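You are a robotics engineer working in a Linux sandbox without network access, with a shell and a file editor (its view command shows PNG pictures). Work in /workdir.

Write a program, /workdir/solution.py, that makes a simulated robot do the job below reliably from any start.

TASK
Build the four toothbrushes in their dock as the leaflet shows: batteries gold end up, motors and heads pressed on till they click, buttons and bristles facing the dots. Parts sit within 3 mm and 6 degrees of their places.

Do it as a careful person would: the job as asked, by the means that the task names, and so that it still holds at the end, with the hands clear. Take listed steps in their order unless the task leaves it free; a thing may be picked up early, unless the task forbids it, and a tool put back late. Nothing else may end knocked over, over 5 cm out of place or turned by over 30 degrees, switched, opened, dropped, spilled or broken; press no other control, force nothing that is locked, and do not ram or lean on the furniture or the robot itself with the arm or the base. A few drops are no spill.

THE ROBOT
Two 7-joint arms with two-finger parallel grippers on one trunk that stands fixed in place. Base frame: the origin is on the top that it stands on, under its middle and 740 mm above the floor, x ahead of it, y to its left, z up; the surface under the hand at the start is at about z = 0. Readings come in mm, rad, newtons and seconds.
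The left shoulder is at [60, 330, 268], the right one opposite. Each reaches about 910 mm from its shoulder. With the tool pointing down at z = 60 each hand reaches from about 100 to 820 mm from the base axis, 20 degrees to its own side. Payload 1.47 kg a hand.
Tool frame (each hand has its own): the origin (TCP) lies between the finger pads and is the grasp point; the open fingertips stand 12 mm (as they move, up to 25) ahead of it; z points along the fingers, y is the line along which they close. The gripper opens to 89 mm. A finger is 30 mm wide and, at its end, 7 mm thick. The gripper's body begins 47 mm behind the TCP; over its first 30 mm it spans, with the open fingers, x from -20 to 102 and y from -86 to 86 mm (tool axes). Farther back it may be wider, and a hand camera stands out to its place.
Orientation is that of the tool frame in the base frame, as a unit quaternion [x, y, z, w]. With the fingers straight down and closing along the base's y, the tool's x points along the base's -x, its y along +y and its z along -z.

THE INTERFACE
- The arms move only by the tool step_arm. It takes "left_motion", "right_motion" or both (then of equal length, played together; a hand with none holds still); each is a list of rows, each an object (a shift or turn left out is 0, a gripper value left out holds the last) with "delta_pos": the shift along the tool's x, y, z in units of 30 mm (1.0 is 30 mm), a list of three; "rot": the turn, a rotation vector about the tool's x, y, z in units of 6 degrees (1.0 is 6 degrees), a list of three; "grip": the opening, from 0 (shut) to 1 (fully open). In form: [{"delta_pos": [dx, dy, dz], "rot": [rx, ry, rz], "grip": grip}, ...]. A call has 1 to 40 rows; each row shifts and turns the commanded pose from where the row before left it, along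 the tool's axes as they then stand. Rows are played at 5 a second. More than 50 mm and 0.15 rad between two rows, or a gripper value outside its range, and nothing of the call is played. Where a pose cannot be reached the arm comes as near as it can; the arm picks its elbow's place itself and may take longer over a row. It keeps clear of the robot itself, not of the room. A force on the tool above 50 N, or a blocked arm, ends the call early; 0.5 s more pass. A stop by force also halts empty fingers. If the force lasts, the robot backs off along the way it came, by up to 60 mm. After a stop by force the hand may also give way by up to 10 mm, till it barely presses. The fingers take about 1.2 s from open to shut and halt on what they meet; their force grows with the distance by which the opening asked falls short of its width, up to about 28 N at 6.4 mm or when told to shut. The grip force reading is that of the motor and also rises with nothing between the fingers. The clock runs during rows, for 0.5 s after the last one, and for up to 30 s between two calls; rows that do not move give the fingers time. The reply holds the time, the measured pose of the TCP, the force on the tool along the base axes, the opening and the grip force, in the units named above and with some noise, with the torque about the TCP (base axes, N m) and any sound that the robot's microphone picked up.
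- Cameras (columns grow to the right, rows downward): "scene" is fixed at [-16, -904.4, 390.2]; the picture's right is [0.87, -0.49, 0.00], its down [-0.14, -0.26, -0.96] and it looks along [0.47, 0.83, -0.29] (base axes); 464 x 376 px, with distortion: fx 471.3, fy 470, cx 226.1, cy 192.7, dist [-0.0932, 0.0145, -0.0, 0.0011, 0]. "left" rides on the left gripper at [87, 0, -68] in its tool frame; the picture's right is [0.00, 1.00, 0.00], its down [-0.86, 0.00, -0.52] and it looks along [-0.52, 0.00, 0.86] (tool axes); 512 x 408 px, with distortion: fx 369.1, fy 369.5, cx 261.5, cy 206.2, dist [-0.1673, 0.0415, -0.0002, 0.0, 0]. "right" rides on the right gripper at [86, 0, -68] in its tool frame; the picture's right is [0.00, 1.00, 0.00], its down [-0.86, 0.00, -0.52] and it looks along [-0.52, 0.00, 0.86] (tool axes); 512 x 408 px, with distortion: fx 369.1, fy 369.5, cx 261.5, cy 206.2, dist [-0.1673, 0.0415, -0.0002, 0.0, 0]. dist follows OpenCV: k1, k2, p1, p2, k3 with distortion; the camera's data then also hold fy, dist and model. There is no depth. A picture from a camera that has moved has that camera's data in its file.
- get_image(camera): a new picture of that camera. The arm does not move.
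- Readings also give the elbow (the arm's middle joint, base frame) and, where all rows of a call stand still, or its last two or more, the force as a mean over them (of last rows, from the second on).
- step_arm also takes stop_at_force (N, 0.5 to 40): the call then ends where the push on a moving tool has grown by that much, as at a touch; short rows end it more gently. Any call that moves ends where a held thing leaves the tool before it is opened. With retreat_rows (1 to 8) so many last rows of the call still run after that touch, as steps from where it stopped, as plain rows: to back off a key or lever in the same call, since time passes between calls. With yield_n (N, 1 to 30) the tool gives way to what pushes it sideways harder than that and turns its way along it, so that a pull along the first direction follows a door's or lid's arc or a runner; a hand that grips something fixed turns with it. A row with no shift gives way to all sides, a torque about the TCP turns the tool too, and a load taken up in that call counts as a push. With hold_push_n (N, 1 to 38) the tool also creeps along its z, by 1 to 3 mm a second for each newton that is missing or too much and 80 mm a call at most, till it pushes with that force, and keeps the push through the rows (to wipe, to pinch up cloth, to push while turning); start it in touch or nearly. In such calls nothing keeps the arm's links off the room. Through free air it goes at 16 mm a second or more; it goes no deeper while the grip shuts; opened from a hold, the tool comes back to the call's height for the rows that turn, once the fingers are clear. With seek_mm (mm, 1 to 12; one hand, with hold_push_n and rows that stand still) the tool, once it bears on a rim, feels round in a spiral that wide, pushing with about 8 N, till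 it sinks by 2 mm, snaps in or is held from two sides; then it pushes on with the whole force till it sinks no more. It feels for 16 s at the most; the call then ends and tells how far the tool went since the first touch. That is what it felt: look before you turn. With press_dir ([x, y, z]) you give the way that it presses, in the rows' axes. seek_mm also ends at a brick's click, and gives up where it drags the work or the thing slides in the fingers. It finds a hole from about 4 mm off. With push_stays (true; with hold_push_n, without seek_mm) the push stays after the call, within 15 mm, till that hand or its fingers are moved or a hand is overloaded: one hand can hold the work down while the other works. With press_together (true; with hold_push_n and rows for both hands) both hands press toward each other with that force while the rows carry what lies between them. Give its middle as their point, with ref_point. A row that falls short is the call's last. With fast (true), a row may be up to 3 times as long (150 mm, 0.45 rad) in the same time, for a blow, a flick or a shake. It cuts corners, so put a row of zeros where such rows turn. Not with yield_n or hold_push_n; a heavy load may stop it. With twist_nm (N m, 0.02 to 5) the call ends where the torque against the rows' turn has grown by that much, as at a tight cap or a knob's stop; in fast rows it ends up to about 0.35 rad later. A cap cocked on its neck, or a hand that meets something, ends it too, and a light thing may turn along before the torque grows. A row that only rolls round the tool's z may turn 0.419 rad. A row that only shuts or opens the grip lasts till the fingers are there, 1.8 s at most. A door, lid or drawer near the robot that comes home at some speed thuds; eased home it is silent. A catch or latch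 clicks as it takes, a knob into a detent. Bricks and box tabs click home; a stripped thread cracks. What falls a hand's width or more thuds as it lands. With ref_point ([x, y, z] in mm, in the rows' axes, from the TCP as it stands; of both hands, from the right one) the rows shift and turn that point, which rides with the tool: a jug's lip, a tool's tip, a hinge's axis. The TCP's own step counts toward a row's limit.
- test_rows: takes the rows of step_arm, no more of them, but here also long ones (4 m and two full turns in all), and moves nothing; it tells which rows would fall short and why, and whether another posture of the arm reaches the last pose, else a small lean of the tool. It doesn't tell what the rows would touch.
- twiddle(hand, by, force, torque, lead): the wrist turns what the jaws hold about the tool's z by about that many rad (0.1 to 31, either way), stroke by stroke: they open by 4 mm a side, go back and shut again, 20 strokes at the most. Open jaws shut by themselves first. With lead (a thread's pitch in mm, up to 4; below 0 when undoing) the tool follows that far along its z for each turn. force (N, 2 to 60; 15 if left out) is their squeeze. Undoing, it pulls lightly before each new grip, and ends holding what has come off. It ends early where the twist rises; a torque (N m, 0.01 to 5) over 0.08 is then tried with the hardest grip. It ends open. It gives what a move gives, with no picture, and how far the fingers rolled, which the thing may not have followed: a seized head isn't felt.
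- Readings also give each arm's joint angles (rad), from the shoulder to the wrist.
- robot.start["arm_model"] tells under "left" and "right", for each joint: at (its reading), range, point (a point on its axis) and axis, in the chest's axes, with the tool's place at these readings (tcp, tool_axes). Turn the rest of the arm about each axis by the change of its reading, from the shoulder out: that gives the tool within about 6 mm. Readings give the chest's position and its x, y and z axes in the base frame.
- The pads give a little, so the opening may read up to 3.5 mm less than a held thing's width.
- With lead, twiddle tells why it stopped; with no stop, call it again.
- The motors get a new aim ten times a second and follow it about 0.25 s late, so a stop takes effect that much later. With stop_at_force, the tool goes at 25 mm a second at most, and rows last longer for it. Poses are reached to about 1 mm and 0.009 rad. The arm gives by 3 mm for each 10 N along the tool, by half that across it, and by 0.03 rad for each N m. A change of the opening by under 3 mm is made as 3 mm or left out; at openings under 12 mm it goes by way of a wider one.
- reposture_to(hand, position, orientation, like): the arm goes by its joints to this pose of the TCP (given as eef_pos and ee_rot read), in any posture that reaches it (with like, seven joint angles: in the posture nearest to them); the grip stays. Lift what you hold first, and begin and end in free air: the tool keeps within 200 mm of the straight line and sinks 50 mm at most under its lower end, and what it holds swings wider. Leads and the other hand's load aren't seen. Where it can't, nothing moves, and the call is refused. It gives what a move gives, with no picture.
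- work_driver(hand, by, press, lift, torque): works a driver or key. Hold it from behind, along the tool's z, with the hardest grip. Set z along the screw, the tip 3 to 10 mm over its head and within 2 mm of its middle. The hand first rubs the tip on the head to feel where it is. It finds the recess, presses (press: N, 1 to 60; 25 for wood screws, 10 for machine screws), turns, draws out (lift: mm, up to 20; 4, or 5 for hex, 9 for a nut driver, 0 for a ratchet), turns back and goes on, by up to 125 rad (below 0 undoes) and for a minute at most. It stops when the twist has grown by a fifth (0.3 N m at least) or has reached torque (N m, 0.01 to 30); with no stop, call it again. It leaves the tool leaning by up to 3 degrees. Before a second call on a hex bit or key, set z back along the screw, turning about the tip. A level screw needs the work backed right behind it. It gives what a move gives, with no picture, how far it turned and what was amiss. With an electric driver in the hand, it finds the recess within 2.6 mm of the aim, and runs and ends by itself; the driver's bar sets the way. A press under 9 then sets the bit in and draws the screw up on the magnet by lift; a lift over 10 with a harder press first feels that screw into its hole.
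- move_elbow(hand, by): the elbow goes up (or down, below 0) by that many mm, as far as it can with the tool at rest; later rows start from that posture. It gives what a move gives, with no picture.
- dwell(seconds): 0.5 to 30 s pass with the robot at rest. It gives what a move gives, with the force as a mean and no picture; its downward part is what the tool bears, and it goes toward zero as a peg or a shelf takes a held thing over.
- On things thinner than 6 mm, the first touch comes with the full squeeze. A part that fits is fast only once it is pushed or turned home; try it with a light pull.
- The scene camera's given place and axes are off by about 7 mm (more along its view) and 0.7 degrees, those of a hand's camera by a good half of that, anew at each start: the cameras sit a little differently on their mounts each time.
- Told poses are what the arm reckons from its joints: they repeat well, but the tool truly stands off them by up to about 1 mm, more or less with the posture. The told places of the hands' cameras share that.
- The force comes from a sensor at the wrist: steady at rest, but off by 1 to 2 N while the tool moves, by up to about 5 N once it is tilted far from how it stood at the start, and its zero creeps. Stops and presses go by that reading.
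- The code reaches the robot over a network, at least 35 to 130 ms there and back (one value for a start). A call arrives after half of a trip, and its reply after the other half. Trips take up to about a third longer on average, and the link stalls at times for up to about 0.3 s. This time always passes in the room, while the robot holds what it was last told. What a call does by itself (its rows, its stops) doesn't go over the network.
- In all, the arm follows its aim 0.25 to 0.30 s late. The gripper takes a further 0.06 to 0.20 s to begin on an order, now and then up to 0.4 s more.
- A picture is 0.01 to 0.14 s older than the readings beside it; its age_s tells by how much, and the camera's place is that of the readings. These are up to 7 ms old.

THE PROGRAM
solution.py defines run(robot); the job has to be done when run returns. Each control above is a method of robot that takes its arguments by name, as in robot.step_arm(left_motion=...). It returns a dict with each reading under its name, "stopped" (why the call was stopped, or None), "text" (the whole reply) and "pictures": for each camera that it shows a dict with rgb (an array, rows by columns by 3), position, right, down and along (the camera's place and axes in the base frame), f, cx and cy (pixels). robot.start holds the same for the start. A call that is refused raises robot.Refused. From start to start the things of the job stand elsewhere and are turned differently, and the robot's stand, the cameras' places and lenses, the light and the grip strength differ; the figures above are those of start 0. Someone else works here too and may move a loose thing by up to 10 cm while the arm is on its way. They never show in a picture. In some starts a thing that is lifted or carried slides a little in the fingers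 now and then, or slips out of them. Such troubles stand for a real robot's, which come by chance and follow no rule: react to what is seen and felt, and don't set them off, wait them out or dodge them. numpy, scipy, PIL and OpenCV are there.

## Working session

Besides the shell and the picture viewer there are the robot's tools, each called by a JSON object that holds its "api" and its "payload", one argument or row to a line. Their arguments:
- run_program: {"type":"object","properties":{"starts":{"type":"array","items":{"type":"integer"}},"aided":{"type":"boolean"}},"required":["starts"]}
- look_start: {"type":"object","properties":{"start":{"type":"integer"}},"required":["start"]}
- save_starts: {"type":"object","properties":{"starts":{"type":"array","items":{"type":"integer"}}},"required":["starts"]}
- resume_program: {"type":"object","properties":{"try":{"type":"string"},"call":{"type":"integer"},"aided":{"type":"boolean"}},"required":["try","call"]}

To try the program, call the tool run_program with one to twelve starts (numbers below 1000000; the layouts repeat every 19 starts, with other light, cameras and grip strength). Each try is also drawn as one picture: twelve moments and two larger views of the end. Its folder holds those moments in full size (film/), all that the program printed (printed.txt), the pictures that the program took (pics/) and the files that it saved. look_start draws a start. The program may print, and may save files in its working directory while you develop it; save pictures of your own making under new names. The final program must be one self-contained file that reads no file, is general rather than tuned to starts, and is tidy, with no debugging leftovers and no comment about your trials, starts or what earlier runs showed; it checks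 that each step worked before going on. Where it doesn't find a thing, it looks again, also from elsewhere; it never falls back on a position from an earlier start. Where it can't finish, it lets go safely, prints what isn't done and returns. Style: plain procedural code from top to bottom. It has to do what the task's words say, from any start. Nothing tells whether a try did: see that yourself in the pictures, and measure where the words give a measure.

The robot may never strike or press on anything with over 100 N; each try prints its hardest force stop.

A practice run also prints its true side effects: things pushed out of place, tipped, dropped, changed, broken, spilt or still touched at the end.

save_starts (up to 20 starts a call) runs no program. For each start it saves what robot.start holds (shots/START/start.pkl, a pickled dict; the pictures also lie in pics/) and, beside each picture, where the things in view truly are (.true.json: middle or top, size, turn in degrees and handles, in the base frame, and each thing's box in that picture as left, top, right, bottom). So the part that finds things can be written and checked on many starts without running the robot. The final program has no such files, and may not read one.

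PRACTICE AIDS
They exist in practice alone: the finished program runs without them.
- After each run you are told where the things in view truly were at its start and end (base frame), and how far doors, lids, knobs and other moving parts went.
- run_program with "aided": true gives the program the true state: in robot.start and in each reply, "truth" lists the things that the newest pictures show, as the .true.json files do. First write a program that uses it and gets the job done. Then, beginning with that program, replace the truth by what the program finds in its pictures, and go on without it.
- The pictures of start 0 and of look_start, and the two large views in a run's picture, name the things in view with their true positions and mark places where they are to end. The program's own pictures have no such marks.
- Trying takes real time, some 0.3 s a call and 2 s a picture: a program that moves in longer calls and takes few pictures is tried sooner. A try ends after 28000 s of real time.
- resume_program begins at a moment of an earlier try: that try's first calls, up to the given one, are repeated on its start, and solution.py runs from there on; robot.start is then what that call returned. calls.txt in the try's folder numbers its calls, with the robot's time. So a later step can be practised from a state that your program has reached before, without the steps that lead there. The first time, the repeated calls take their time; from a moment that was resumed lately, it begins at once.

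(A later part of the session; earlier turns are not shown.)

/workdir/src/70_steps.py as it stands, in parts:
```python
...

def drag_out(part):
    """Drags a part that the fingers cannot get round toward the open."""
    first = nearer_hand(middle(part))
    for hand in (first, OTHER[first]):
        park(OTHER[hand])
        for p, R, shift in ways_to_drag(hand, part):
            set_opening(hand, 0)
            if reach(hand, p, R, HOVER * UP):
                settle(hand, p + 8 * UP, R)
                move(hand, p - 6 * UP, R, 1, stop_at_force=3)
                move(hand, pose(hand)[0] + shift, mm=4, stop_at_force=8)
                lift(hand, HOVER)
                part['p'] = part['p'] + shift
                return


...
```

```bash
cd /workdir; cat src/50_look.py src/60_plan.py
```

```text
# ---------------------------------------------------------------- looking

def picture(hand):
    call('dwell', seconds=0.5)
    return make_view(S['robot'].get_image(camera=hand)['pictures'][hand], hand, pose(hand), opening_of(hand))


def look_from(hand, eye, target, yaw):
    """A picture with the camera at 'eye' and the target clear of the fingers, or None if the hand can't go there."""
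    along = unit(target - eye)
    across = unit(np.cross(along, np.cross(about_z(yaw)[:, 1], along)))
    R = np.stack([np.cross(across, along), across, along], 1) @ about_y(21)
    p = eye - R @ EYE
    boxes = gripper_boxes(89)
    park(OTHER[hand])
    if gripper_gap(p, R, boxes, obstacles(hand)) < 22 or ground_gap(p[None], R, boxes)[0] < 60 or not travel(hand, p, R):
        return None
    set_opening(hand, 89)
    return picture(hand)


def look_round(hand, target, bearings, distance=200, tilt=33):
    """Pictures of a point from about these sides, by this hand or, where it cannot get there, by the other."""
    hands, views = [one for one in (hand, OTHER[hand]) if not holds(one)], []
    for bearing in bearings:
        for one, farther, aside, twist in itertools.product(hands, (0, 40, 90), (0, 30, -30), (0, 50, -50)):
            eye = target + (distance + farther) * about_z(bearing + aside) @ about_y(tilt) @ UP
            view = look_from(one, eye, target, bearing + aside + twist + 180)
            if view:
                views.append(view)
                break
    return views


def survey_views(hand):
    """Pictures of this hand's half of the table, from slightly other places each time."""
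    views = []
    for y, eye_x, target_x in ((80, -30, -120), (80, 20, 150), (260, 20, 150), (260, -30, -120), (440, -30, -120), (440, 20, 150)):
        station = S['board'][0] + [-32, SIDE[hand] * y, 0] + RANDOM.uniform(-25, 25, 3) * [1, 1, 0]
        yaw = SIDE[hand] * np.clip((SIDE[hand] * station[1] - 180) * 0.12, 0, 45)
        views.append(look_from(hand, station + [eye_x, 0, 400], station + [target_x, 0, 0], yaw))
    return [view for view in views if view]


def find_dock(hand, centre, span):
    """Looks for the dock from high above, round this point."""
    for dx, dy in ((0, 0), (-70, 0), (0, 130), (0, -130), (70, 0)):
        view = look_from(hand, centre + [dx - 40, dy, 420], centre + [dx, dy, 0], 0)
        if view:
            score, dock = match_dock(view, centre + [dx, dy, 0], span, range(-36, 37, 4), [0], 3)
            if score > (0.4 if others() else 0.6):
                shift_dock(*dock)
                return view
    raise Trouble('the dock was not found')


def check_dock(hand):
    """Makes sure that the dock is where it is thought to be."""
    for _ in range(3):
        views = look_round(hand, S['dock'][0], (180,), 270, 25)
        if views and fit_dock(views):
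            return
        find_dock(hand, S['dock'][0], 120)
    raise Trouble('the dock does not show clearly')


def get_bearings():
    """Finds the dock, sets both cameras right by it, and then finds everything else."""
    find_dock('right', S['dock'][0], 170)
    views = []
    for hand in ('left', 'right'):
        side = SIDE[hand]
        S['board'] = (S['dock'][0] + S['dock'][1] @ [32, 0, BOARD_TOP - DOCK_TOP], S['dock'][1])
        close = []
        for higher in (0, 40, 80):
            for x, y, yaw in ((-130, 0, 0), (0, 60, 10), (0, 110, 90), (40, 0, 180), (0, -90, 235)):
                eye = S['dock'][0] + [x, side * y, 225 + higher]
                close.append(look_from(hand, eye, S['dock'][0], side * yaw))
            close.append(look_from(hand, S['dock'][0] + [-30, side * 60, 330], S['dock'][0] + [-60, side * 110, 0], 0))
            close = [view for view in close if view]
            if calibrate(hand, close):
                break
        else:
            raise Trouble(f'the {hand} camera does not show the dock well enough')
        wide = survey_views(hand)
        balance(hand, close + wide)
        views += close + wide
    S['board'] = (S['dock'][0] + S['dock'][1] @ [32, 0, BOARD_TOP - DOCK_TOP], S['dock'][1])
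    S['leaflet'], S['cloths'] = find_leaflet(views), find_cloths(views)
    for hole, colour in enumerate(read_dots(views)):
        for kind, paint in zip(SHAPES, (colour, 'gold', colour, RING_FOR[colour], colour)):
            S['parts'].append({'kind': kind, 'colour': paint, 'hole': hole, 'state': 'lost', 'setbacks': 0,
                               'hemmed_in': False, 'clicked': False, 'done': False})
    find_parts(views, S['parts'])


def survey():
    """Looks over the whole table again for all parts that are not yet in the dock."""
    views = survey_views('left') + survey_views('right')
    check_dock('right')
    S['cloths'] = find_cloths(views)
    find_parts(views, [part for part in S['parts'] if part['state'] != 'docked'])
    S['decoys'] = []


def nearer_hand(X):
    return 'left' if X[1] > 0 else 'right'


def find_open_end(handle, views):
    """Makes the handle's z axis run to its open end; one that lies is also looked at from low before each end."""
    if abs(handle['R'][2, 2]) < 0.5:
        ends = heading(handle['R'][:, 2]) + np.array([0, 180])
        views = views + look_round(nearer_hand(middle(handle)), middle(handle), ends, 190, 55)
    other_way = dict(handle)
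    turn_over(other_way)
    if bore_shows(handle, views) < bore_shows(other_way, views):
        turn_over(handle)


def inspect(part):
    """Takes a close look at a loose part and its neighbours; searches for it if it is not where it was."""
    for look in range(5):
        if part['state'] == 'lost':
            survey()
        if part['state'] == 'lost':
            continue
        spot = middle(part)
        hand, outward = nearer_hand(spot), heading(off_post(spot))
        if np.linalg.norm(off_post(spot)) < 150:
            views = look_round(hand, spot, outward + np.array([0, 50, -50])) + look_round(hand, spot, [outward], 220, 56)
        elif abs(part['R'][2, 2]) < 0.95:
            views = look_round(hand, spot, heading(part['R'][:, 2]) + np.array([0, 180, 90]))
        else:
            views = look_round(hand, spot, (180, 60, -60))
        found = search(part, views, spot, (30, 30)) if views else {'score': 0}
        if found['score'] > max(CLEAR - 0.02 * (look + part['setbacks']), 0.18):
            part.update(found)
            refine(part, views)
            if part['kind'] == 'handle':
                find_open_end(part, views)
            for other in others(part):
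                if other['state'] == 'loose' and np.linalg.norm(middle(other) - spot) < 110:
                    found = search(other, views, middle(other), (20, 20))
                    if found['score'] > CLEAR:
                        other.update(found)
            return
        found = search(part, views, spot, (140, 140)) if views else found
        if found['score'] > CLEAR:
            part.update(found)
        else:
            part['state'] = 'lost'
            S['decoys'].append(spot)
    raise Trouble(f'the {name(part)} was not found')


# ---------------------------------------------------------------- choosing grips and places

def grip_lines(part, direct):
    """The lines along which the pads can bear on a part: start, direction, the tool's headings, measures, cost."""
    kind, p, R = part['kind'], part['p'], part['R']
    cornered = not direct and np.linalg.norm(off_post(middle(part))) < 125  # then any hold will do to draw it out
    if abs(R[2, 2]) > 0.99:
        yaws = heading(R[:, 0]) + np.array([0, 180]) if kind == 'head' else np.arange(0, 360, 15)
        return [(p + aside * unit(off_post(p)), R[:, 2], yaws, GRIPS[kind], aside) for aside in ([0, 3] if cornered else [0])]
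    yaws = heading(R[:, 2]) + np.array([0, 180])
    lines = [(p, R[:, 2], yaws, GRIPS[kind]._replace(low=0) if cornered and kind != 'head' else GRIPS[kind], 0)]
    if kind == 'head':
        if abs(R[2, 0]) < 0.6:  # on its side, it is gripped across the bristles
            lines = [(p + 4.5 * R[:, 0], R[:, 2], yaws, GRIPS[kind]._replace(width=14), 0)]
        lines.append((p, R[:, 2], yaws, Grip(13, 0, 17, 0, 99), 3))
    if abs(R[2, 2]) < (0.3 if kind == 'ring' else 0.12):
        length, radius = max(BODY[kind], SHAPES[kind][-1].high), SHAPES[kind][0].radius
        by_ends = Grip(length, radius - 5, radius + (10 if kind == 'ring' else 5), 0, 99)
        lines.append((p + R[:, 2] * length / 2 - radius * UP, UP, yaws + 90, by_ends, 0 if kind == 'ring' else 4))
    return lines


def pad_places(start, direction, grip, R, direct, tight):
    """Points for a tool with this orientation at which the pads bear well on the line, and what each costs."""
    axis, tip = direction @ R, fingertip(grip.width)
    offsets = grid(np.arange(-24, 24.1, 2), [0], tip - np.arange(-14, 38, 1)).reshape(-1, 3)
    foot = offsets - axis * (grip.low + grip.high) / 2
    along = np.arange(0.5, grip.high)
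    X = foot[:, None] + along[:, None] * axis
    covered = (np.abs(X[..., 0]) < 15) & (X[..., 2] < tip) & (X[..., 2] > tip - 40)
    bearing = covered & (along > grip.low)
    contact = bearing.sum(1)
    under = ((grid([-15, 15], [0], [tip, tip - 40]).reshape(4, 3) - foot[:, None]) @ axis).min(1)
    off_centre = np.abs((X[..., 0] * bearing).sum(1)) / np.maximum(contact, 1)
    cost = 0.25 * np.maximum(min(20, grip.high - grip.low) - contact, 0) + 0.12 * off_centre
    ok = contact >= min(8, (grip.high - grip.low) / 2) / (1 + tight)
    if grip.button:
        cost += 2.5 * (covered & (np.abs(along - grip.button) < 4)).any(1)
    if grip.least == 99 and grip.width > 20:
        ok &= (contact >= grip.high - grip.low - 1 - 2 * tight) & (off_centre < 11 + 2 * tight)
    if direct:
        ok &= under >= grip.least
        cost += 0.08 * np.abs(under - grip.best)
    else:
        cost += 0.03 * np.abs(X[:, len(along) // 2, 0]) + 0.03 * np.abs(X[:, len(along) // 2, 2] - tip + 10)
    return -foot[ok] @ R.T + start, cost[ok]


def lean_to_stand(in_hand):
    """How far the tool leans when the held part stands upright."""
    return np.degrees(np.arccos(np.clip(-in_hand[1][2, 2], -1, 1)))


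def grasps(part, balls, direct):
    """Ways to grip a part that touch nothing else, the best first; if 'direct', only those fit for its place."""
    found, tight = [], part['hemmed_in'] and not direct
    own = surface(part['p'], part['R'], SHAPES[part['kind']])
    beside = balls[cdist(balls[:, :3], own).min(1) > 0.01]
    for start, direction, yaws, grip, extra in grip_lines(part, direct):
        pitches = np.arange(-60, 61, 15) if len(yaws) > 2 and not tight else np.arange(-60, 61, 7.5)
        for yaw, pitch in itertools.product(yaws, pitches):
            R = about_z(yaw) @ about_y(pitch) @ DOWN
            lean = lean_to_stand((None, R.T @ part['R']))
            if direct and lean > {'head': 4, 'ring': 46}.get(part['kind'], STEEPEST):
                continue
            points, costs = pad_places(start, direction, grip, R, direct, tight)
            costs = costs + extra + (pitch / 30) ** 2 + direct * (lean / 30) ** 2 + abs(wrap(yaw)) / 400
            costs += 3 * (direct and abs(unit(EYE - 10 * UP) @ R.T @ part['R'][:, 2]) > 0.92)  # seen end on, a slide is hard to tell
            choices, shut = [], gripper_boxes(grip.width)
            for play in (min(16, 89 - grip.width), 5 if tight else 9):
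                boxes = gripper_boxes(grip.width + play)
                free = np.flatnonzero(np.minimum(ground_gap(points, R, boxes), ground_gap(points, R, shut)) > 1.2 - 0.6 * tight)
                free = free[np.argsort(costs[free])]
                for i in np.r_[free[:2], free[2:300:12], free[300::12 if tight else 9999]].astype(int):
                    cost = costs[i] + (play < 10) * 0.7
                    if choices and cost > min(choices)[0]:
                        break
                    gap = gripper_gap(points[i], R, boxes, balls)
                    if gap > 1.8 - 0.8 * tight and gripper_gap(points[i], R, shut, beside) > 0.5:
                        choices.append((cost + 0.5 * max(8 - gap, 0), i, play))
            if choices:
                cost, i, play = min(choices)
                found.append({'cost': cost, 'p': points[i], 'R': R, 'width': grip.width, 'opening': grip.width + play,
                              'in_hand': ((part['p'] - points[i]) @ R, R.T @ part['R']), 'down': -R[2]})
    return sorted(found, key=lambda grasp: grasp['cost'] + RANDOM.uniform(0, 0.8 * part['setbacks']))


def can_take(hand, grasp, balls):
    """Whether this hand can come in to a grip: from above or, beside a post, from as steeply as that allows."""
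    p, R, boxes = grasp['p'], grasp['R'], gripper_boxes(grasp['opening'])
    outward = np.cross(R[:, 1], UP)
    outward *= np.sign(outward @ off_post(p))
    slants = np.radians((0, 25, 50, 75) if np.linalg.norm(off_post(p)) < 140 else [0])
    backs = [HOVER * (np.cos(slant) * UP + np.sin(slant) * outward) for slant in slants]
    gaps = [min(gripper_gap(p + share * back, R, boxes, balls) for share in (0.25, 0.5, 0.75, 1)) for back in backs]
    grasp['back'] = backs[np.minimum(gaps, 10).argmax()]
    return max(gaps) > 0 and posture(hand, p, R, balls, grasp['back']) is not None


def levelled(up):
    """The tool's orientation, at heading 0, at which this direction of the tool's frame points up."""
    return DOWN @ Rotation.align_vectors([-UP], [up])[0].as_matrix()


def lowest_height(part, grasp):
    """How far down the held part's lower end can go in its place before the fingers meet something."""
    place, tip = PLACES[part['kind']], fingertip(grasp['width'])
    under = ((grid([-15, 15], [0], [tip]).reshape(2, 3) - grasp['in_hand'][0]) @ grasp['in_hand'][1][:, 2]).min()
    return max(place.seat, place.shoulder + (0.3 if part['kind'] == 'ring' else 2) - under)


def dock_poses(hand, part, grasp, balls):
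    """Poses of the tool that hold the part in its place and can be reached, the best first."""
    foot, turned = grasp['in_hand']
    level, front = levelled(turned[:, 2]), heading(-S['dock'][1][:, 0])
    yaws = [front - heading(level @ turned[:, 0])] if part['kind'] == 'head' else front + np.arange(0, 360, 15)
    boxes, choices = gripper_boxes(grasp['width'] + 10), []
    for yaw in yaws:
        R = about_z(yaw) @ level
        p = place_of(part, lowest_height(part, grasp)) - R @ foot
        gap = gripper_gap(p + 6 * UP, R, boxes, balls)
        if gap > 2 and ground_gap(p[None], R, boxes)[0] > 0:
            choices.append((abs(wrap(yaw)) / 60 + 0.5 * max(6 - gap, 0), p, R))
    for _, p, R in sorted(choices, key=lambda choice: choice[0]):
        if posture(hand, p, R, balls, 60 * UP) is not None:
            yield p, R


def free_spots(hand, balls):
    """Level spots on this hand's side with room all round, the best first."""
    spots = plan_grid(S['board'][0] + [-60, 0, 0], (220, 480), 0, 20).reshape(-1, 3)
    spots[:, 2] = ground(spots)
    spots = spots[(spots[:, 2] < DOCK_TOP) & (spots[:, 1] * SIDE[hand] > -120) & may_hold_part(spots[None])[0]]
    room = (cdist(spots[:, :2], balls[:, :2]) - balls[:, 3])[:, balls[:, 2] < 200].min(1)
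    cost = -np.minimum(room, 70) + np.linalg.norm(spots - [380, 150 * SIDE[hand], 0], axis=1) / 20
    chosen = []
    for i in np.argsort(cost):
        if len(chosen) < 4 and room[i] > 25 and all(np.linalg.norm(spots[i] - spot) > 70 for spot in chosen):
            chosen.append(spots[i])
    return chosen


def rest_poses(hand, part, grasp, balls):
    """Poses of the tool for setting the held part down in the open: standing if the grip allows it, else lying."""
    kind, (foot, turned) = part['kind'], grasp['in_hand']
    axis, lean = turned[:, 2], lean_to_stand(grasp['in_hand'])
    if kind == 'ring':
        axis, lean = (axis, lean) if lean < 90 else (-axis, 180 - lean)
        up = turn(np.cross(-UP, axis + [1e-6, 0, 0]), np.radians(min(lean, 38))) @ -UP
    else:
        up = axis if lean < STEEPEST else unit(axis * axis[2] - UP + [1e-6, 0, 0])
    if -up[2] < np.cos(np.radians(STEEPEST)):
        return
    rise = abs(axis @ up)
    height = rise * BODY[kind] / 2 + np.sqrt(max(1 - rise ** 2, 0)) * SHAPES[kind][0].radius
    boxes = gripper_boxes(grasp['width'] + 10)
    for spot, yaw in itertools.product(free_spots(hand, balls), (0, 180, 90, -90, 45, -45, 135, -135)):
        R = about_z(yaw) @ levelled(up)
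        p = spot + height * UP - R @ (foot + turned[:, 2] * BODY[kind] / 2)
        drop = max(1 - ground_gap(p[None], R, boxes)[0], 0)
        p = p + drop * UP
        body = surface(p + R @ foot, R @ turned, SHAPES[kind])[::9]
        if (drop < (12 if kind == 'ring' else 2 if rise > 0.9 else 6) and gripper_gap(p, R, boxes, balls) > 6
                and ball_gap(np.c_[body, np.zeros(len(body))], balls) > 15 and posture(hand, p, R, balls, HOVER * UP) is not None):
            yield p, R


def ways_to_take(part, aims):
    """Hands and grips for a part, a few for each aim: True is to put it in its place, False to set it down."""
    first = nearer_hand(middle(part))
    for direct, hand in itertools.product(aims, (first, OTHER[first])):
        if np.linalg.norm(middle(part)[:2] - S['model'][hand]['point'][0][:2]) > 800:
            continue
        park(OTHER[hand])
        balls = obstacles(hand, middle(part))
        around = obstacles(hand, place_of(part, PLACES[part['kind']].rim), part)
        ways = grasps(part, balls, direct)
        if direct:
            ways = [grasp for grasp in ways if grasp['cost'] < 10.5]
        else:
            ways.sort(key=lambda grasp: lean_to_stand(grasp['in_hand']) > STEEPEST and part['kind'] != 'ring')
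        good = (grasp for grasp in ways[:80] if can_take(hand, grasp, balls)
                and next((dock_poses if direct else rest_poses)(hand, part, grasp, around), None))
        for grasp in itertools.islice(good, 8):
            yield hand, grasp, direct


def suits_next_grip(part, p, R):
    """Whether the part, set down from this pose of the tool, could then be gripped so as to stand it up."""
    foot, turned = part['grasp']['in_hand']
    rested = {**part, 'p': p + R @ foot, 'R': R @ turned, 'hemmed_in': False}
    if part['kind'] == 'ring' or rested['R'][2, 2] > 0.9:
        return True
    balls = obstacles(part['hand'], middle(rested))
    return any(can_take(part['hand'], grasp, balls)
               for grasp in grasps(rested, balls, False) if grasp['cost'] < 8 and lean_to_stand(grasp['in_hand']) < 50)


def ways_to_drag(hand, part):
    """Ways to drag a part toward more room under the shut fingertips, the best first: the tool's pose and its shift."""
    spot, boxes, balls = middle(part), gripper_boxes(0), obstacles(hand, middle(part), part)
    body = surface(part['p'], part['R'], SHAPES[part['kind']])
    top = np.r_[spot[:2], body[np.linalg.norm((body - spot)[:, :2], axis=1) < 11, 2].max()]
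    higher = balls[(balls[:, 2] > top[2]) & (balls[:, 2] < 200)]
    steps = np.linspace(0, 1, 6)[:, None]

    def room(shift):
        return (cdist((body[::9] + shift)[:, :2], higher[:, :2]) - higher[:, 3]).min()

    shifts = [shift for length in (18, 30, 60) for shift in length * circle(16)
              if (np.abs(ground(spot + steps * shift) - ground(spot)) <= BOARD_TOP).all()
              and all(room(part_way) > min(room(0), 2) for part_way in steps[1:] * shift)]
    for shift in sorted(shifts, key=room, reverse=True)[:12]:
        for pitch, yaw in itertools.product(sorted(range(-60, 61, 10), key=abs), range(0, 360, 15)):
            R = about_z(yaw) @ about_y(pitch) @ DOWN
            p = top + 8 * unit(shift) * (part['kind'] == 'ring') - R @ [-15 * np.sign(R[2, 0].round(2)), 0, fingertip(0)]
            path = np.r_[p + steps * shift, p + steps * HOVER * UP]
            if (ground_gap(path, R, boxes).min() > 2 and all(gripper_gap(point, R, boxes, balls) > 2 for point in path)
                    and posture(hand, p, R, balls, HOVER * UP) is not None):
                yield p, R, shift
                break
```

```bash
cd /workdir; cat dev/trace.py dev/faults.py dev/build.sh; ls runs | tail -8; tail -40 runs/039_start0/log.txt | cut -c1-220
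```

```text
# ---- development tracing
import sys,pickle,time,traceback
_print=print
np.set_printoptions(precision=1,suppress=True,linewidth=200)
_LOG=open('log.txt','w');_N={'call':0,'pic':0,'depth':0}
def note(*a):
    print(f"[{_N['call']}|{_N['pic']}] "+' '*_N['depth']+' '.join(str(x) for x in a),file=_LOG,flush=True)
S['note']=note
def _short(x):
    if isinstance(x,dict):return name(x) if 'kind' in x else 'view' if 'lab' in x else ('score %.2f'%x['score']+(' p%s tilt %.0f'%(x['p'],tilt_of(x)) if 'p' in x else '')) if 'score' in x else 'dict'
    if isinstance(x,(list,tuple)):return '('+','.join(_short(y) for y in x[:4])+')'
    if isinstance(x,np.ndarray):return 'R(yaw %.1f pitch %.1f)'%(wrap(heading(x[:,1])-90),np.degrees(np.arcsin(np.clip(x[2,0],-1,1)))) if x.shape==(3,3) else str(x) if x.size<8 else 'arr'
    if isinstance(x,float):return '%.2f'%x
    return str(x)
def _wrap(n,before=False,extra=None):
    f=globals()[n]
    def g(*a,**k):
        if before:note('>',n,*map(_short,a))
        _N['depth']+=1
        try:r=f(*a,**k)
        except Trouble as t:
            note('TROUBLE',n,t);raise
        finally:_N['depth']-=1
        if not before:note(n,*map(_short,a),'->',_short(r),extra(*a) if extra else '')
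        return r
    globals()[n]=g
class _Robot:
    def __init__(s,r):s.r=r;s.start=r.start;s.Refused=r.Refused
    def __getattr__(s,n):
        def g(**k):
            _N['call']+=1
            try:r=getattr(s.r,n)(**k)
            except s.Refused as e:_N['call']-=1;note('REFUSED',n,str(e)[:100],*([np.round(x,2).tolist() for x in(joint_angles(k['hand']),k.get('like',0),pose(k['hand'])[0],k['position'])] if n=='reposture_to' else []));raise
            if n=='get_image':
                _N['pic']+=1;h=k['camera'];_N['truth']=r.get('truth')
                keepS={a:b for a,b in S.items() if a not in('robot','last','note')}
                pickle.dump({'pic':r['pictures'][h],'truth':r.get('truth'),'last':{a:b for a,b in S['last'].items() if a not in('pictures','truth','arm_model')},'hand':h,'S':keepS,'call':_N['call']},open(f"{_N['pic']:03d}.pkl",'wb'))
            elif n=='test_rows':
                if 'every row' not in r['text']:note('TEST',_N.get('goal',''),r['text'].split('short:')[-1][:250].replace('the arm would meet ','').replace('posture','post.').replace(' reaches the last pose',''))
            elif r['stopped'] or 'heard' in r['text']:
                h=k.get('hand') or ('left' if 'left_motion' in k else 'right')
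                note('  stop' if r['stopped'] else '  sound',r[h+'_eef_pos'],r[h+'_force'],'' if 'as was asked' in str(r['stopped']) else r['stopped'],[l for l in r['text'].split('\n') if 'heard' in l])
            if n not in('test_rows','get_image') and S.get('held'):
                h=S['held']['hand'];o=r[h+'_opening']
                if abs(o-_N.get('op',o))>0.4 and _N.get('who') is S['held']['grasp']:note('  OPENING',_N['op'],'->',o,r[h+'_grip_force'])
                _N['op'],_N['who']=o,S['held']['grasp']
            return r
        return g
_HALF={'handle':39,'battery':25,'motor':37,'ring':4.5,'head':38}
def _true(q,p=None,R=None):
    p,R=(q['p'],q['R']) if p is None else (p,R)
    c=p+R@[2*(q['kind']=='head'),0,_HALF[q['kind']]]
    T=[t for t in _N.get('truth') or [] if 'centre' in t and q['kind'] in t['name'] and (q['kind']=='battery' or q['colour'] in t['name'])]
    if not T:return ' T?'
    t=min(T,key=lambda t:np.linalg.norm(t['centre']-c));e=t['centre']-c
    if q['kind']=='battery' and np.linalg.norm(e)>35:return ' T?'
    return ' T%s tilt %s yaw %s'%(e,t['tilt'],t['yaw'])+(' OFF' if np.linalg.norm(e)>3 else '')
def _held(q,v):
    f,t=q['grasp']['in_hand'];tp,tR=v['tool']
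    return 'd %s'%(q['grasp']['seen'][0]-f)+' foot %s'%f+_true(q,tp+tR@f,tR@t)+' vs %.0f'%tilt_of({'R':tR@t})
def _inh(p,*a):
    f,t=p['grasp']['in_hand'];return 'in_hand %s axis %s'%(f,np.round(t[:,2]*57.3,1))
for _n in('install','survey','inspect','insert','set_down','click_motor','get_bearings','check_dock','recover','make_room','click_head'):_wrap(_n,True)
_wrap('button_bearing',extra=lambda q,v:_true(q))
for _n in('fit_target','fit_dock','shows','bore_shows'):_wrap(_n)
_wrap('close_on',extra=lambda h,w:'%.1f'%opening_of(h))
_wrap('press_home',extra=lambda q:'%s %s %s'%(q['clicked'],pose(q['hand'])[0],S['last'][q['hand']+'_force']))
_wrap('calibrate',extra=lambda h,v:'%s %s %.1f'%(S['mount'][h],S['dock'][0],heading(S['dock'][1][:,0])))
_wrap('fit_held',extra=_held)
_wrap('is_seated',extra=lambda q:_true(q))
_wrap('refine',extra=lambda p,*a:'score %.2f mid %s tilt %.0f head %.0f'%(p['score'],middle(p),tilt_of(p),heading(p['R'][:,2 if tilt_of(p)%180>1 else 0]))+_true(p))
_wrap('pick',extra=lambda p,*a:p['hand']+' '+_inh(p)+' cost %.1f %s op %.1f'%(p['grasp']['cost'],_short(p['grasp']['R']),opening_of(p['hand'])))
_wrap('find_parts',extra=lambda v,P:' '.join('%s:%s'%(q['kind'][:2],'--' if q['state']=='lost' else '%d'%(100*q['score'])) for q in P))
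_wrap('let_go',extra=lambda p,s:'%s tilt %.1f'%(p['p'],tilt_of(p)))
_move,_inr=move,in_reach
def _rel(p,R):return 'p%s r %.0f yaw %.0f pitch %.0f'%(p,np.linalg.norm(off_post(p)),wrap(heading(R[:,1])-90-heading(off_post(p))),np.degrees(np.arcsin(R[2,0])))
def in_reach(h,p,R):
    _N['goal']=h[0]+' '+_rel(p,R)+' q'+str(joint_angles(h));return _inr(h,p,R)
def move(h,p,R=None,*a,**k):
    r=_move(h,p,R,*a,**k)
    if not r and np.linalg.norm(pose(h)[0]-p)>2.4:note('  SHORT',h[0],_rel(p,pose(h)[1]),'by',pose(h)[0]-p,joint_angles(h),S['last']['text'][:90].replace('\n',' '))
    return r
_run=run
def run(robot):
    t0=time.time();c0=time.process_time()
    try:_run(_Robot(robot))
    except Exception:
        note('CRASH',traceback.format_exc());print('CRASH',traceback.format_exc()[-300:])
    note('END real %.0f cpu %.0f sim %.0f'%(time.time()-t0,time.process_time()-c0,S['last']['t']))


# ---- development: drops parts near the dock on purpose
_carry=carry_to_place
_F={}
def carry_to_place(part):
    if not _F:
        _F['rng']=np.random.default_rng(int(abs(S['robot'].start['left_eef_pos'][0])*1000))
        _F['todo']={(k,int(h)) for k,n in _DROPS for h in _F['rng'].permutation(4)[:n]}
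    v=_carry(part);key=(part['kind'],part['hole'])
    if key in _F['todo']:
        _F['todo'].remove(key);h=part['hand'];r=_F['rng']
        move(h,pose(h)[0]+[r.uniform(-50,70),r.uniform(-30,30)+30*SIDE[h],25])
        note('FAULT drop',name(part),pose(h)[0]);set_opening(h,part['grasp']['width']+12);call('dwell',seconds=0.5);close_on(h,0);check_hold()
    return v
_DROPS=[('handle',1),('battery',1),('motor',1),('ring',2),('head',2)]
cd /workdir; cat src/*.py dev/trace.py > solution.py; python3 -m py_compile solution.py && echo built
035_start112
036_start114
036_start115
036_start117
036_start118
037_start0
038_start0
039_start0
[294|54]  refine pink motor (view,view,view) -> None score 0.59 mid [ 446.3 -426.6   23.4] tilt 90 head 158 T[-0.3  1.4  0.5] tilt 90 yaw -112.0
[305|54]   stop [446.6, -427.2, 60.7] [-0.1, 0.3, 0.5]  []
[307|54] > inspect pink motor
[320|57]  refine pink motor (view,view,view) -> None score 0.61 mid [ 449.9 -429.2   23.7] tilt 89 head 159 T[ 0.1  1.1 -0. ] tilt 90 yaw -112.0
[320|57] > inspect blue head
[329|60]  refine blue head (view,view,view) -> None score 0.40 mid [ 362.4 -345.    50.1] tilt 0 head 180 T[-0.4  0.9 -0.1] tilt 0 yaw -90.0
[336|61]  refine blue head (view) 1 -> None score 0.40 mid [ 362.8 -344.6   50.1] tilt 0 head 179 T[-0.8  0.6 -0.1] tilt 0 yaw -90.0
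[336|61]  shows blue head (view) -> 0.25 
[342|61]  close_on right 11.50 -> True 11.5
[343|61] pick blue head (False) -> False right in_hand [ 0.   0.  54.3] axis [  0.    0.  -57.3] cost 0.4 R(yaw -0.5 pitch 0.0) op 11.5
[352|61] let_go blue head loose -> None [408.5   9.3  45.4] tilt 39.8
[352|61] > inspect blue head
[365|64]  refine blue head (view,view,view) -> None score 0.45 mid [466.4   8.   16.2] tilt 94 head -0 T[-1.6  1.   1.8] tilt 93 yaw -90.0
[372|64]   stop [466.5, 7.9, 51.2] [0.3, 0.4, 0.3]  []
[374|64] > inspect blue head
[385|67]  refine blue head (view,view,view) -> None score 0.45 mid [467.4   7.9  16.4] tilt 94 head -1 T[-1.6  1.   1.7] tilt 93 yaw -90.0
[385|67] > inspect pink head
[398|70]  refine pink head (view,view,view) -> None score 0.39 mid [ 362.5 -221.    50.1] tilt 0 head 179 T[-0.5  1.  -0.1] tilt 0 yaw -90.0
[405|71]  refine pink head (view) 1 -> None score 0.39 mid [ 362.7 -220.8   50.1] tilt 0 head 179 T[-0.7  0.7 -0.1] tilt 0 yaw -90.0
[405|71]  shows pink head (view) -> 0.32 
[408|71]  close_on right 11.50 -> True 11.5
[409|71] pick pink head (False) -> False right in_hand [ 0.   0.  53.6] axis [  0.    0.  -57.3] cost 0.4 R(yaw -0.8 pitch 0.0) op 11.5
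[418|71] let_go pink head loose -> None [408.2  89.6  45.6] tilt 39.9
[418|71] > inspect pink head
[431|74]  refine pink head (view,view,view) -> None score 0.42 mid [465.2  85.7  15.9] tilt 95 head -3 T[-2.3  1.3  2.1] tilt 93 yaw -93.0 OFF
[438|74]   stop [465.2, 85.6, 51.4] [0.3, 0.3, 0.6]  []
[440|74] > inspect pink head
[451|77]  refine pink head (view,view,view) -> None score 0.40 mid [465.4  85.8  16.7] tilt 94 head -3 T[-2.5  1.2  1.3] tilt 93 yaw -93.0 OFF
[451|77] > inspect gold battery
[460|80]  refine gold battery (view,view,view) -> None score 0.47 mid [275.8 157.1  36.3] tilt 0 head 0 T[ 0.2  0.9 -0.1] tilt 0 yaw -45.0
[467|81]  refine gold battery (view) 1 -> None score 0.47 mid [276.9 157.1  36.3] tilt 0 head 0 T[-0.9  0.9 -0.1] tilt 0 yaw -45.0
[467|81]  shows gold battery (view) -> 0.34 
[474|81]  close_on left 14 -> True 14.0
[475|81] pick gold battery (False) -> False left in_hand [ 0.   0.  39.5] axis [  0.    0.  -57.3] cost 0.0 R(yaw 0.0 pitch 0.0) op 14.0
[484|81] let_go gold battery loose -> None [397.2 168.9  56.9] tilt 39.6
[484|81] > inspect gold battery
[495|84]  refine gold battery (view,view,view) -> None score 0.52 mid [437.1 170.5  18.5] tilt 91 head 2 T[-1.8  0.5  0.5] tilt 90 yaw -88.0
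[503|84]   stop [437.8, 169.8, 49.9] [0.4, 0.5, 0.5]  []
[505|84] > inspect gold battery
[516|87]  refine gold battery (view,view,view) -> None score 0.53 mid [441.6 169.7  18.7] tilt 91 head 2 T[-1.4  1.3  0.3] tilt 90 yaw -88.0
```

```bash
cd /workdir; cp -r src src_039; python3 - <<'E'
import re
s=open('src/60_plan.py').read()
i=s.index('def ways_to_drag'); s=s[:i].rstrip()+'\n\n\n'; open('src/60_plan.py','w').write(s)
s=open('src/70_steps.py').read()
i=s.index('def drag_out'); j=s.index('def carry_to_place'); s=s[:i]+s[j:]; open('src/70_steps.py','w').write(s)
E
tail -c 300 src/50_look.py | cat -A | tail -4; cat src/20_pictures.py; cat dev/f1.sh
```

```text
            S['decoys'].append(spot)$
    raise Trouble(f'the {name(part)} was not found')$
$
$
# ---------------------------------------------------------------- pictures

def fingertip(opening):
    """How far the fingertips stand ahead of the TCP."""
    return 55 * np.sqrt(1 - ((opening - 17.9) / 110) ** 2) - 30


def make_view(picture, hand, tool, opening):
    view = {'hand': hand, 'tool': tool, 'opening': opening, 'paints': {}, 'dist': np.array(picture['dist'], float),
            'lens': (picture['f'], picture['fy'], picture['cx'], picture['cy']),
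            'told_p': np.array(picture['position'], float),
            'told_R': Rotation.from_matrix(np.stack([picture[k] for k in ('right', 'down', 'along')], 1)).as_matrix(),
            'rgb': cv2.GaussianBlur(picture['rgb'].astype(np.float32) / 255, (0, 0), 0.6)}
    view['lab'] = cv2.cvtColor(view['rgb'], cv2.COLOR_RGB2Lab)
    return mount(view, S['mount'][hand])


def mount(view, correction):
    """Puts the camera where it truly sits: a shift (mm) and a turn (0.01 rad) in its own axes."""
    view['p'] = view['told_p'] + view['told_R'] @ correction[:3]
    view['R'] = view['told_R'] @ Rotation.from_rotvec(correction[3:] / 100).as_matrix()
    return view


def project(view, X):
    P = (X - view['p']) @ view['R']
    depth = np.maximum(P[..., 2], 1e-3)
    x, y = np.clip(P[..., 0] / depth, -1.5, 1.5), np.clip(P[..., 1] / depth, -1.5, 1.5)
    k1, k2, p1, p2 = view['dist'][:4]
    fx, fy, cx, cy = view['lens']
    r2 = x * x + y * y
    gain = 1 + r2 * (k1 + k2 * r2)
    return np.stack([fx * (x * gain + 2 * p1 * x * y + p2 * (r2 + 2 * x * x)) + cx,
                     fy * (y * gain + p1 * (r2 + 2 * y * y) + 2 * p2 * x * y) + cy], -1)


def on_level(view, pixels, z):
    """Where the rays through these pixels meet a level plane."""
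    fx, fy, cx, cy = view['lens']
    lens = np.array([[fx, 0, cx], [0, fy, cy], [0, 0, 1]])
    xy = cv2.undistortPointsIter(pixels[:, None], lens, view['dist'], None, None, (cv2.TERM_CRITERIA_COUNT, 20, 0))
    rays = np.c_[xy[:, 0], np.ones(len(xy))] @ view['R'].T
    return view['p'] + rays * ((z - view['p'][2]) / rays[:, 2:])


def sample(image, pixels):
    """The image at these pixels, zero outside it."""
    flat = pixels.reshape(-1, pixels.shape[-2], 2).astype(np.float32)
    return cv2.remap(image, flat, None, cv2.INTER_LINEAR).reshape(pixels.shape[:-1] + image.shape[2:])


def unlike(view, paint):
    """How far each pixel's colour is from that paint: 0 within its ranges, about 0.5 for quite another colour."""
    if paint not in view['paints']:
        hue, saturation, value = cv2.split(cv2.cvtColor(view['rgb'] / S['white'][view['hand']], cv2.COLOR_RGB2HSV))
        hues, saturations, values = PAINTS[paint]
        angle = np.radians(np.maximum(np.abs(wrap(hue - sum(hues) / 2)) - (hues[1] - hues[0]) / 2, 0))
        along, across = saturation * np.cos(angle), saturation * np.sin(angle)
        view['paints'][paint] = np.sqrt((along - np.clip(along, *saturations)) ** 2 + (1.5 * across) ** 2
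                                        + (value - np.clip(value, *values)) ** 2).astype(np.float32)
    return view['paints'][paint]


def paint_map(view, paint):
    """How much each pixel looks like that paint, from 0 to 1."""
    return np.clip(1 - unlike(view, paint) / {'black': 0.6, 'wood': 0.12}.get(paint, 0.2), 0, 1)


def blank(image, view, X, rim):
    """Blanks the convex outline of these points, and a rim of so many pixels."""
    if ((X - view['p']) @ view['R'][:, 2]).min() > 5:
        hull = cv2.convexHull(project(view, X).round().astype(np.int32))
        cv2.fillConvexPoly(image, hull, 0)
        if rim:
            cv2.polylines(image, [hull], True, 0, 2 * rim)


def band_points(part, band):
    ends = np.array([[[*band.shift, band.low]], [[*band.shift, band.high]]])
    return (ends + band.radius * circle(16)).reshape(-1, 3) @ part['R'].T + part['p']


def open_to_view(view, known=(), fingers=True):
    """1 where a picture shows neither the fingers nor one of the known parts, else 0."""
    image = np.ones(view['rgb'].shape[:2], np.float32)
    p, R = view['tool']
    half, tip = view['opening'] / 2, fingertip(view['opening'])
    for side in (-1, 1) if fingers else ():
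        for box in (((-15, 15), (half, half + 7), (tip, tip - 42)), ((-9, 9), (half, half + 13), (tip - 10, tip - 42)),
                    ((-15, 15), (half, half + 20), (tip - 38, -50))):
            blank(image, view, (grid(*box).reshape(-1, 3) * [1, side, 1]) @ R.T + p, 4)
    for part in known:
        for band in SHAPES[part['kind']]:
            blank(image, view, band_points(part, band), 1)
    return image


def from_above(views, images, masks, X):
    """Mean of the views' images at a grid of points; places that few views show count for less."""
    total, count = 0, 0.5
    for view, image, mask in zip(views, images, masks):
        pixels = project(view, X)
        total, count = total + sample(image * mask, pixels), count + sample(mask, pixels)
    return total / count


def find_edges(view, X, across, reach):
    """The strongest edge near each point, sought along 'across': its pixel, the search direction, its strength."""
    pixels = project(view, X)
    normal = unit(project(view, X + 0.1 * across) - pixels)
    steps = np.arange(-reach - 1.5, reach + 1.51, 0.5)
    line = pixels[:, None] + steps[:, None] * normal[:, None]
    profile = sum(sample(view['lab'], line + k * (normal[:, None, ::-1] * [1, -1])) for k in (-1, 0, 1)) / 3
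    slope = np.linalg.norm(profile[:, 4:] - profile[:, :-4], axis=2)
    before, here, after, steps = slope[:, :-2], slope[:, 1:-1], slope[:, 2:], steps[3:-3]
    peak = (here >= before) & (here >= after)
    best = (np.arange(len(X)), np.argmax(peak * here * np.exp(-0.7 * (steps / reach) ** 2), 1))
    bend = np.maximum(2 * here[best] - before[best] - after[best], 1e-6)
    offset = steps[best[1]] + 0.25 * np.clip((after[best] - before[best]) / bend, -1, 1)
    height, width = view['lab'].shape[:2]
    inside = ((line > 1) & (line < [width - 2, height - 2])).all((1, 2))
    return pixels + offset[:, None] * normal, normal, here[best] * peak.any(1) * inside


# ---------------------------------------------------------------- the dock and the cameras

def match_dock(view, centre, span, yaws, heights, mm):
    """Best match of the dock's top in one picture: its score and the dock's pose."""
    template = np.zeros((104, 270), np.float32)
    template[10:94, 10:260] = 1
    for hole in HOLES:
        cv2.circle(template, (int(hole[1]) + 135, 60), 13, 0, -1)
        cv2.circle(template, (int(hole[1]) + 135, 26), 8, 0.6, -1)
    template = cv2.resize(template, None, fx=1 / mm, fy=1 / mm, interpolation=cv2.INTER_AREA)
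    plan = grid(np.arange(-60 - span, 44 + span, mm), np.arange(-135 - span, 135 + span, mm), [0])[:, :, 0]
    plan[..., :2] += (mm - 1) / 2
    light = np.ascontiguousarray(view['lab'][..., 0])
    best = (-1, None)
    for R, dz in itertools.product(about_z(yaws), heights):
        pixels = project(view, plan @ R.T + centre + dz * UP).astype(np.float32)
        flat = cv2.remap(light, pixels, None, cv2.INTER_LINEAR, borderMode=cv2.BORDER_REPLICATE)
        _, score, _, (column, row) = cv2.minMaxLoc(cv2.matchTemplate(flat, template, cv2.TM_CCOEFF_NORMED))
        if score > best[0]:
            best = (score, (centre + R @ [row * mm - span, column * mm - span, dz], R))
    return best


def dock_marks(view, dock, mask):
    """The holes and dots that a picture shows whole: their places on the dock and their pixels."""
    ring = circle(32)
    design = np.c_[ring[:, :2], np.ones(len(ring))]
    marks, pixels = [], []
    for mark, nominal in [(hole, 13.3) for hole in HOLES] + [(dot, 8.0) for dot in DOTS]:
        centre, radius = dock[0] + dock[1] @ mark, nominal
        for reach in (6, 3, 2):
            edge, _, strength = find_edges(view, centre + radius * ring, ring, reach)
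            radial = ((on_level(view, edge, centre[2]) - centre) * ring).sum(1) - radius
            usable = weight = (strength > 4) * (sample(mask, edge) > 0.9) * 1.0
            for scale in (2, 1, 0.5, 0.3):
                x = np.linalg.lstsq(design * weight[:, None], radial * weight, rcond=None)[0]
                weight = usable / np.sqrt(1 + ((radial - design @ x) / scale) ** 4)
            centre, radius = centre + [x[0], x[1], 0], radius + x[2]
        if (weight > 0.7).mean() > 0.8 and abs(radius - nominal) < 1.5:
            marks.append(mark)
            pixels.append(project(view, centre))
    return np.array(marks), np.array(pixels)


def calibrate(hand, views):
    """Finds how this hand's camera sits on its mount, and the dock's pose, from pictures of the dock; tells if it could."""
    centre, R = S['dock']
    seen = []
    for view in views:
        score, dock = match_dock(view, centre, 36, heading(R[:, 0]) + np.arange(-3, 4, 3), range(-16, 17, 4), 1)
        marks, pixels = dock_marks(view, dock, open_to_view(view))
        if score > 0.6 and len(marks) >= 3:
            seen.append((view, marks, pixels))
    if len(seen) < 4:
        return False

    def misfit(x):
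        errors = [project(mount(view, x[:6]), marks @ about_z(x[9]).T + x[6:9]) - pixels for view, marks, pixels in seen]
        return np.concatenate([e.ravel() for e in errors] + [0.01 * x[:6]])

    x = least_squares(misfit, np.r_[np.zeros(6), centre, heading(R[:, 0])], loss='soft_l1', f_scale=0.5).x
    S['mount'][hand] = x[:6]
    S['dock'] = (np.array([x[6], x[7], DOCK_TOP]), about_z(x[9]))
    for view in views:
        mount(view, x[:6])
    return True


def balance(hand, views):
    """Takes the camera's exposure and colour cast from the grey mat."""
    mat = grid(np.linspace(-140, 140, 20), np.linspace(-400, 400, 40), [0]).reshape(-1, 3)
    mat = mat @ S['board'][1].T + S['board'][0]
    mat = mat[ground(mat) == BOARD_TOP]
    greys = [sample(view['rgb'], project(view, mat))[sample(open_to_view(view), project(view, mat)) > 0.99]
             for view in views]
    S['white'][hand] = (np.median(np.concatenate(greys), 0) / [0.51, 0.525, 0.55]).astype(np.float32)


def read_dots(views):
    """The colour of the dot beside each hole."""
    dots = (DOTS[:, None] + 4 * circle(8)) @ S['dock'][1].T + S['dock'][0]
    masks = [open_to_view(view) for view in views]
    votes = [from_above(views, [paint_map(view, colour) for view in views], masks, dots).mean(1) for colour in COLOURS]
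    return [COLOURS[i] for i in linear_sum_assignment(-np.array(votes).T)[1]]


(python3 dev/f1.py 19 20 21 22 23 24 25 26 27 28 > v/o1.txt 2>&1 &  python3 dev/f1.py 29 30 31 32 33 34 35 36 37 > v/o2.txt 2>&1; wait); cat v/o1.txt v/o2.txt
```

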